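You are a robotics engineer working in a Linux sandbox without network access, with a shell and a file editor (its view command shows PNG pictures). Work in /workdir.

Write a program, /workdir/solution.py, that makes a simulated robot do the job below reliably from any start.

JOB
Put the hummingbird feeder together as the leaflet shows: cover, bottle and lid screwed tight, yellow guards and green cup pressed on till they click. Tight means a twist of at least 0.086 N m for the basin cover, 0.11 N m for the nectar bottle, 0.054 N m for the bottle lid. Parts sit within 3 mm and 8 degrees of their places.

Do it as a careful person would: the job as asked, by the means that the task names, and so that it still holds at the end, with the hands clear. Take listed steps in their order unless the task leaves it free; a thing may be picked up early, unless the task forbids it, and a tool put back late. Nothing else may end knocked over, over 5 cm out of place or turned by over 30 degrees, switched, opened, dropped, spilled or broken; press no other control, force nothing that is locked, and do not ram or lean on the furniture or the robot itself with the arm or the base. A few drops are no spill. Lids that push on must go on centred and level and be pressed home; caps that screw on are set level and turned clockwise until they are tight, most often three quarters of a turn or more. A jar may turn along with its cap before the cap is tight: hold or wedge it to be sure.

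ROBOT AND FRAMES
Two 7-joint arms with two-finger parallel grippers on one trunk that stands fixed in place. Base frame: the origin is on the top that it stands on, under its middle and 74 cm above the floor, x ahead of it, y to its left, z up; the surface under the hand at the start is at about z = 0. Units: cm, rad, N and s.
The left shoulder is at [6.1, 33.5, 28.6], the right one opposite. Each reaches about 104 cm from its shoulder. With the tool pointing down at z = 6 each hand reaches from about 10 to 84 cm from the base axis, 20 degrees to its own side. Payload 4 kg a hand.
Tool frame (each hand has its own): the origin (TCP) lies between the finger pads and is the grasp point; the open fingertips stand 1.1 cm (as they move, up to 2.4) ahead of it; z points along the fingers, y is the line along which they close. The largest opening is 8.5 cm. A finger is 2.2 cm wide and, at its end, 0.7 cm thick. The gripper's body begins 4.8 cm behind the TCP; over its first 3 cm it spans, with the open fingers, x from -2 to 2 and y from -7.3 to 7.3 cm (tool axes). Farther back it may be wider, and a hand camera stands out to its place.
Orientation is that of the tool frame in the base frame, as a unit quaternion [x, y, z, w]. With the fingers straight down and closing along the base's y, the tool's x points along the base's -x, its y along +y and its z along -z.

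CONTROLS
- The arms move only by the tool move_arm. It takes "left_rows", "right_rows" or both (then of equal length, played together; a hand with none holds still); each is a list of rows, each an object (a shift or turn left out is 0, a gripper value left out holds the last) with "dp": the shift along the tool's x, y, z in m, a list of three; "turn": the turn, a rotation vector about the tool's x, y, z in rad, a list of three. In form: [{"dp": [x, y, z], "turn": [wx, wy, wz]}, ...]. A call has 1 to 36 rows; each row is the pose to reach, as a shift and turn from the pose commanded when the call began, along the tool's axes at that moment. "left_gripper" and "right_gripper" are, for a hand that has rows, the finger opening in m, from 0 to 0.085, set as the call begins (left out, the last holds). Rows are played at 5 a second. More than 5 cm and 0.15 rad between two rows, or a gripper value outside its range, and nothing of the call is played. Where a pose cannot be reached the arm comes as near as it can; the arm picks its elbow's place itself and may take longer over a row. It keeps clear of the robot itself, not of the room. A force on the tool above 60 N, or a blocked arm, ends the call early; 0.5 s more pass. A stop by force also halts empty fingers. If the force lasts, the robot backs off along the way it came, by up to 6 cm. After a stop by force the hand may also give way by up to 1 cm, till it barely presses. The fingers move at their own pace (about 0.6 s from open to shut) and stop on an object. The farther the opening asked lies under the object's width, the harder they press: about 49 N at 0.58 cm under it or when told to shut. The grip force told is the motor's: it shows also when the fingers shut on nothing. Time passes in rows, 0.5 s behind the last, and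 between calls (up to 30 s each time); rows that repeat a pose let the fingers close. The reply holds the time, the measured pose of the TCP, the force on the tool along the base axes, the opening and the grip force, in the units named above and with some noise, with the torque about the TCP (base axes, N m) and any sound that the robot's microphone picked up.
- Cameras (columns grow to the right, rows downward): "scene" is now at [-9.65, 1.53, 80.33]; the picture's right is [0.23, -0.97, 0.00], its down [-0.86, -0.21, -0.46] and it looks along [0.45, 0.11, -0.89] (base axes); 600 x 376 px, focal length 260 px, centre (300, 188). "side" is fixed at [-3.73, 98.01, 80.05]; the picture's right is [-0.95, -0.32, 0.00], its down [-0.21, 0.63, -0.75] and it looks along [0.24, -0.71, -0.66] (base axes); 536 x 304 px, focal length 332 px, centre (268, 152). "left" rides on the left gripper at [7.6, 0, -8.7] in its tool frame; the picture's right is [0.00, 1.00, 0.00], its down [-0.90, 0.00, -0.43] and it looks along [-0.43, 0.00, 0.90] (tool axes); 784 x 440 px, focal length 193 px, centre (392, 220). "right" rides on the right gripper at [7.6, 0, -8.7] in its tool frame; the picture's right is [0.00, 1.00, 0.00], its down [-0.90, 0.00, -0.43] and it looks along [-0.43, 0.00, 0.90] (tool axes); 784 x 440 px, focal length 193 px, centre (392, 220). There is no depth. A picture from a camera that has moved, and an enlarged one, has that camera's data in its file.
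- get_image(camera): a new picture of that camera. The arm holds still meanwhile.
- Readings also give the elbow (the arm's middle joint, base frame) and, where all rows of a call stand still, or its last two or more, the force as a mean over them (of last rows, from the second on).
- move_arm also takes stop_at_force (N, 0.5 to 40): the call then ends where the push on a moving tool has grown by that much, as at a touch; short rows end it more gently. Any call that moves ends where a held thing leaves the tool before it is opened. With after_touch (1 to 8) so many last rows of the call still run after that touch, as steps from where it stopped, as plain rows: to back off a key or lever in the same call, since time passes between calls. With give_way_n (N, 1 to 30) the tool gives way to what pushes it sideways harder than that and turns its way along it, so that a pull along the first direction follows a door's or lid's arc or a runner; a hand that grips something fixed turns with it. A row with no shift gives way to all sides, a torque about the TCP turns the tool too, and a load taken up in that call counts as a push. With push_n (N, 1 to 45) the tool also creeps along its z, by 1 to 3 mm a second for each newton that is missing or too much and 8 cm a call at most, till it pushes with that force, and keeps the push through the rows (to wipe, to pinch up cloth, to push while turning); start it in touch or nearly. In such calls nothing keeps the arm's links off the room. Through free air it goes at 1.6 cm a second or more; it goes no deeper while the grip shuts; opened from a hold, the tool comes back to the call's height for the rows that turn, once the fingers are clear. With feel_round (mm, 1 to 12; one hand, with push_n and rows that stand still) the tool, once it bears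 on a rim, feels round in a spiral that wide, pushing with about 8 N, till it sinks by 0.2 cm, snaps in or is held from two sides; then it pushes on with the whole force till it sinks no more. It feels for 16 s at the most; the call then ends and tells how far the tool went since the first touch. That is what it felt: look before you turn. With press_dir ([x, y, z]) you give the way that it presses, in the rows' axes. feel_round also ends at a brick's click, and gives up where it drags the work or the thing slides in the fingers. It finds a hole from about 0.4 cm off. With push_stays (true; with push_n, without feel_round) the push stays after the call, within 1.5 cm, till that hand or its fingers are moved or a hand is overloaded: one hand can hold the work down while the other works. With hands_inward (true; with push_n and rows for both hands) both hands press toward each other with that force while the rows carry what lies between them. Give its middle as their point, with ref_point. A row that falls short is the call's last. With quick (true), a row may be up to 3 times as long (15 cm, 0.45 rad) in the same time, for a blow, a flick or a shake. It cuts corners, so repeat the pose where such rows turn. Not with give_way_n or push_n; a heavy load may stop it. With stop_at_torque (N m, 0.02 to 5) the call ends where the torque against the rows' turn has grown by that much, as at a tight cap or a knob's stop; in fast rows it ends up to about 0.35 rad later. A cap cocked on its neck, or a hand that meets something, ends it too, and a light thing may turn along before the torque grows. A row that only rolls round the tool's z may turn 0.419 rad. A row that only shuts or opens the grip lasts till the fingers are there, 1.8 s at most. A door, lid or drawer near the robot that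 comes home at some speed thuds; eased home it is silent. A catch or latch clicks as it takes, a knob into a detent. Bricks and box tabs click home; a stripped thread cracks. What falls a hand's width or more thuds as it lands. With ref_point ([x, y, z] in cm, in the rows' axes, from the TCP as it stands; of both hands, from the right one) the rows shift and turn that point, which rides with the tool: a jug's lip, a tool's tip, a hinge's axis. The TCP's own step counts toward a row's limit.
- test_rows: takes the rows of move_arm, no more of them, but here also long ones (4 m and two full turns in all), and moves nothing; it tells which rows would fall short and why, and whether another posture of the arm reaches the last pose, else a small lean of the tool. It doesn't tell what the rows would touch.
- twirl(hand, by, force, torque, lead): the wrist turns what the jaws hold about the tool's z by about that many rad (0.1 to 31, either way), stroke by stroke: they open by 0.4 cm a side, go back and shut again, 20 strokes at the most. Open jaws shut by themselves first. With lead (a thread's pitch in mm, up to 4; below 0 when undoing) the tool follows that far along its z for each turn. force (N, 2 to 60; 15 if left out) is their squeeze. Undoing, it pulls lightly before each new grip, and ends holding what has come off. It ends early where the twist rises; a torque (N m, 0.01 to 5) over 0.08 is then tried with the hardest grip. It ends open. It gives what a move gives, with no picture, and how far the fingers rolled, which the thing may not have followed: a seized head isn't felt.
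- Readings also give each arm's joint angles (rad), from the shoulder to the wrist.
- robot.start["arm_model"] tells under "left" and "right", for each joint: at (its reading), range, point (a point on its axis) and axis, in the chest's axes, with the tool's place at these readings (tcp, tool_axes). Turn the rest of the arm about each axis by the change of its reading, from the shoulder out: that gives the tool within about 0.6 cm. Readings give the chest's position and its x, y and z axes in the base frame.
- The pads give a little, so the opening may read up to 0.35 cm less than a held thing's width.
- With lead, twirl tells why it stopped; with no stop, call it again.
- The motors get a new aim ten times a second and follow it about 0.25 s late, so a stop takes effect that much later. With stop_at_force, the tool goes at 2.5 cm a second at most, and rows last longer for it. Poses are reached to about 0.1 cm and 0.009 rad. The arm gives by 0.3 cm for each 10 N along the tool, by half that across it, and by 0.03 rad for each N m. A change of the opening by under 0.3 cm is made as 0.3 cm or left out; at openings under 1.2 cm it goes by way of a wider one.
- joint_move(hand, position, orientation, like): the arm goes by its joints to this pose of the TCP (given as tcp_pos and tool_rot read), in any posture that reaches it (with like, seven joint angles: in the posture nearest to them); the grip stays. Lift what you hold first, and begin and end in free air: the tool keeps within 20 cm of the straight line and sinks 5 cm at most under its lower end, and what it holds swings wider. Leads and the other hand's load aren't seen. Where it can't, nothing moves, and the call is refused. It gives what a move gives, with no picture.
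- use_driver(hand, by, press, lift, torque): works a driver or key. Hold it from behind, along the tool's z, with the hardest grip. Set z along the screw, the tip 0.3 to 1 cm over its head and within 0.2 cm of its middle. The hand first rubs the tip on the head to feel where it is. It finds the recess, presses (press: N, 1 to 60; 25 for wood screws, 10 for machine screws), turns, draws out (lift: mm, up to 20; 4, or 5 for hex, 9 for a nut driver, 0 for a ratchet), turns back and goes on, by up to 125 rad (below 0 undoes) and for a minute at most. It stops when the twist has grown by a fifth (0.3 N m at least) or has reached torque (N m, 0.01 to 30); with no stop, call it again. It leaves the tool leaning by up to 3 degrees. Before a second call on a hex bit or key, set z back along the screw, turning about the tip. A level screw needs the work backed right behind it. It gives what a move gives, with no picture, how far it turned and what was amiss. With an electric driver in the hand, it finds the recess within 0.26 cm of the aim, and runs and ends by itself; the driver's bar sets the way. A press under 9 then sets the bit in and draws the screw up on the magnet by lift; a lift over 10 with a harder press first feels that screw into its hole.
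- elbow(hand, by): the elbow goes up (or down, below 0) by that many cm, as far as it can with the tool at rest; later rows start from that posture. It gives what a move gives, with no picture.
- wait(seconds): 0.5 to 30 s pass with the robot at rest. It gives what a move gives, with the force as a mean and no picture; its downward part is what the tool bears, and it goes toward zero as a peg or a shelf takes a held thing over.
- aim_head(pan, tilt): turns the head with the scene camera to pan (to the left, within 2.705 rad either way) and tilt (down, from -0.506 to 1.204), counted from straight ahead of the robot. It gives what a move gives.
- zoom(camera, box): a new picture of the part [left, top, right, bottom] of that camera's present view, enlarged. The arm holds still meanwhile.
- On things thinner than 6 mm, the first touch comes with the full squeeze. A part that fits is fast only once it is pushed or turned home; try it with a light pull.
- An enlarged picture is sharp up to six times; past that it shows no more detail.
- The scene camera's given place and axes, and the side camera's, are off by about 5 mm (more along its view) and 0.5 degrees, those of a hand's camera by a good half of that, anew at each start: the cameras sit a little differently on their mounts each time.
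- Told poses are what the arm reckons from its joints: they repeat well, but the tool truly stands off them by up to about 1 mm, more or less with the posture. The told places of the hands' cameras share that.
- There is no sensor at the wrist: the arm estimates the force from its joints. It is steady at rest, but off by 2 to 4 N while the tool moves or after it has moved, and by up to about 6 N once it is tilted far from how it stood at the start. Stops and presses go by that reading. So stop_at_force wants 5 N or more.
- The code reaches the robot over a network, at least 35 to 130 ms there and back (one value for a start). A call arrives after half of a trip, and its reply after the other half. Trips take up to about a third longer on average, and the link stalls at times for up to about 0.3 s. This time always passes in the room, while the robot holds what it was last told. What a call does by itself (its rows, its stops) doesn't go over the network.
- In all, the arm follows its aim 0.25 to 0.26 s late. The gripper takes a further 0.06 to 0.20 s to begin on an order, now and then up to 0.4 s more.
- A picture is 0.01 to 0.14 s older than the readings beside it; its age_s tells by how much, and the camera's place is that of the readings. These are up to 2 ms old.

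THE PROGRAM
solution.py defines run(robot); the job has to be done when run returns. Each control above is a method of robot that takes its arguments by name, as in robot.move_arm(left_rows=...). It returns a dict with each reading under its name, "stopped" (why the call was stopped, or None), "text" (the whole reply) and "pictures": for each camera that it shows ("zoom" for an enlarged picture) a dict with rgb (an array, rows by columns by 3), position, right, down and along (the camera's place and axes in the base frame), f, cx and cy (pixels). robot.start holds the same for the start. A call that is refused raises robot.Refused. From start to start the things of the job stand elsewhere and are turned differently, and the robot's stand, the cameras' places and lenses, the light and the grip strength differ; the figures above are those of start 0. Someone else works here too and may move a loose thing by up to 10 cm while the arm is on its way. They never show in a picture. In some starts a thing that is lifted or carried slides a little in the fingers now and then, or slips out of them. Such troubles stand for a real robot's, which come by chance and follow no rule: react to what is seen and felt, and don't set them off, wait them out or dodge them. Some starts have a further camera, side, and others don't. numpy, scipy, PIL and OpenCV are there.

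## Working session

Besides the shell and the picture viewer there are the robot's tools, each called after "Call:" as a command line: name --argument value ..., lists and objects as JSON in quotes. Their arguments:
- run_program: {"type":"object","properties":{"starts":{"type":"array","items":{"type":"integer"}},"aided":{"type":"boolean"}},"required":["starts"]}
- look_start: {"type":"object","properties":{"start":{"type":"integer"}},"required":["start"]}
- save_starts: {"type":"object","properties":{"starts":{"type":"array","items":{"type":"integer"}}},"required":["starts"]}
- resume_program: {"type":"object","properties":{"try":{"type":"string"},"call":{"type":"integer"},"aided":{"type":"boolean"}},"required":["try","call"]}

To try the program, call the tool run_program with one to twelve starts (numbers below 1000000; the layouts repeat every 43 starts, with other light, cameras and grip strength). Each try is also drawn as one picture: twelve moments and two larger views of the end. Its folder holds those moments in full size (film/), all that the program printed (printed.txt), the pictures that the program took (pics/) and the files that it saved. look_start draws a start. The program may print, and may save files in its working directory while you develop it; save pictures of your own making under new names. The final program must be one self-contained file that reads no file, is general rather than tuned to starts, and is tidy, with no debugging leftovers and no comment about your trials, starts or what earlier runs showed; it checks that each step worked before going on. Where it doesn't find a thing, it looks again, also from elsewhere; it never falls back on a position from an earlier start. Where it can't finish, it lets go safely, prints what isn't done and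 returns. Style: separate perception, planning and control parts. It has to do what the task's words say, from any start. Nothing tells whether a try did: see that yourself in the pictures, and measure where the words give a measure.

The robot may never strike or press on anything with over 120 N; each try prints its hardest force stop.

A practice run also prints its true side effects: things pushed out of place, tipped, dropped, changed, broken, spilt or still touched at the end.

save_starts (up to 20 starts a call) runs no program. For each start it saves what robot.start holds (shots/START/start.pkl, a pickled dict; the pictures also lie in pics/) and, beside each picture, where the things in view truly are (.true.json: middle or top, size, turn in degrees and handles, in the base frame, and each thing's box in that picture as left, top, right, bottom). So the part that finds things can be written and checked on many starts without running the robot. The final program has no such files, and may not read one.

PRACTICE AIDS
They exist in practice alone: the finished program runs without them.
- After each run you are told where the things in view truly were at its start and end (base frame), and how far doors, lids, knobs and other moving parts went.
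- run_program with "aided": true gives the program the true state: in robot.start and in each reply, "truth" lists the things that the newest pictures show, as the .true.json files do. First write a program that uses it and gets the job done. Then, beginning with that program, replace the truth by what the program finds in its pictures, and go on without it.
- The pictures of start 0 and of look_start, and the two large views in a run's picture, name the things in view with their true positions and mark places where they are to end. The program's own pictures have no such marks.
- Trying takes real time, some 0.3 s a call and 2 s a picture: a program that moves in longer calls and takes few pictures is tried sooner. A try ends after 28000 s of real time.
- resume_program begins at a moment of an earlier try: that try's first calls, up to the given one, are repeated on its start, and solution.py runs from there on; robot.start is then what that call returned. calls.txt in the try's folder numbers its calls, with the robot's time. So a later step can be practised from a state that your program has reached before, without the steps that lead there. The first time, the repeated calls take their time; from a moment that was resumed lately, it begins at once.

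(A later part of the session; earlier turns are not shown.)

View /workdir/view/four.png

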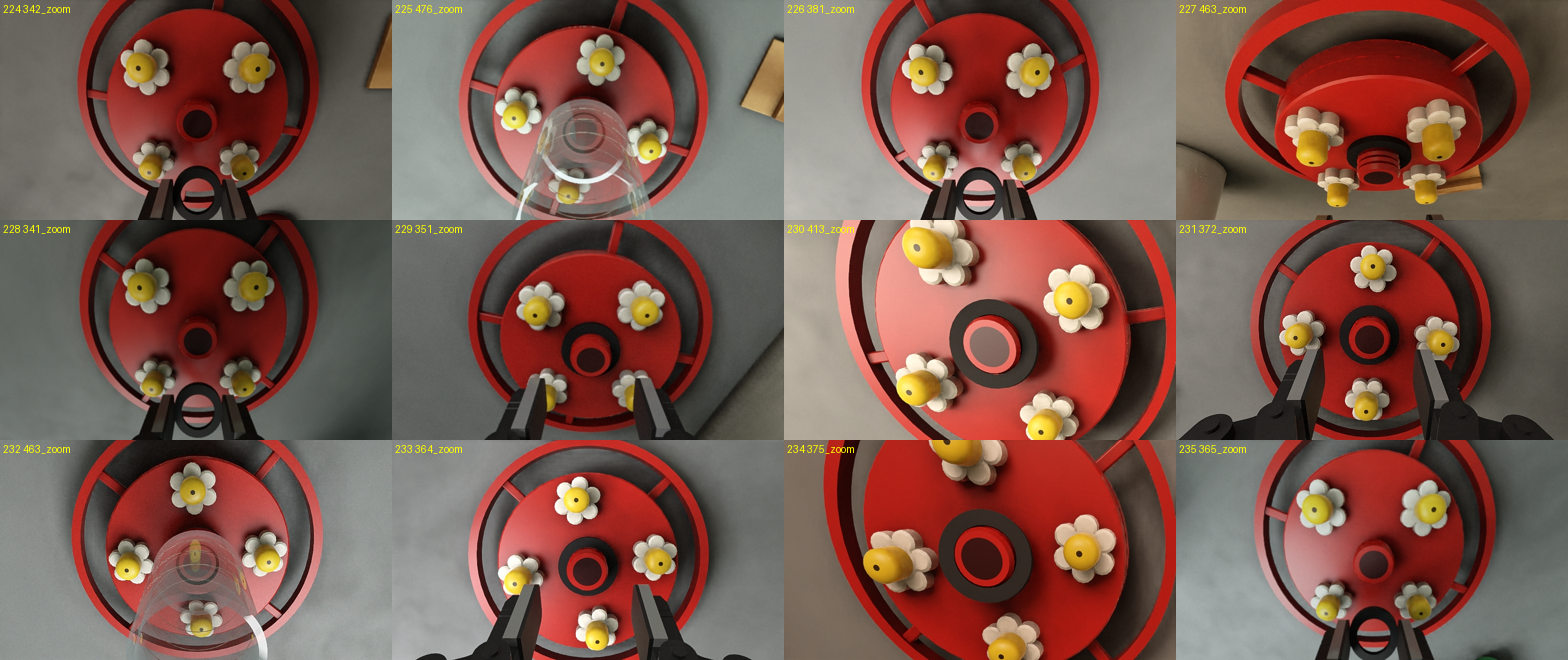

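View /workdir/view/last.png

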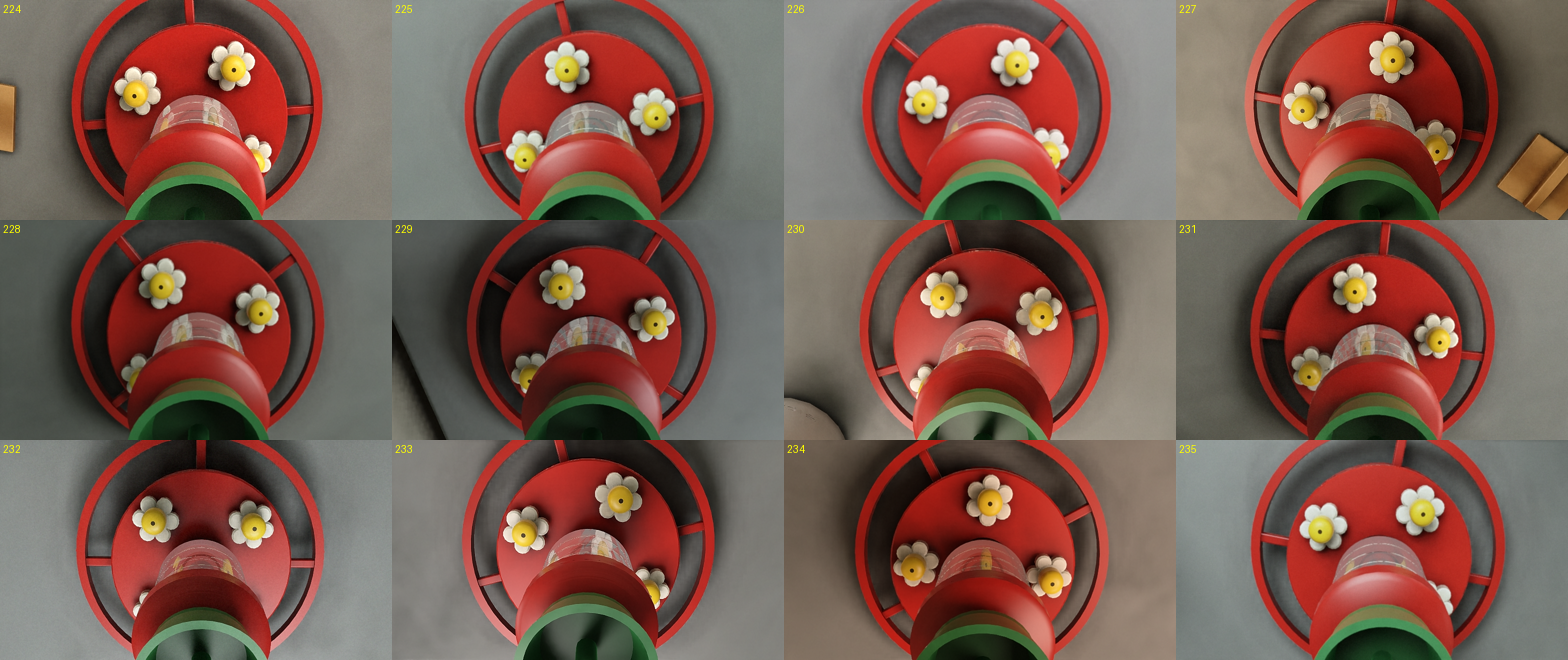

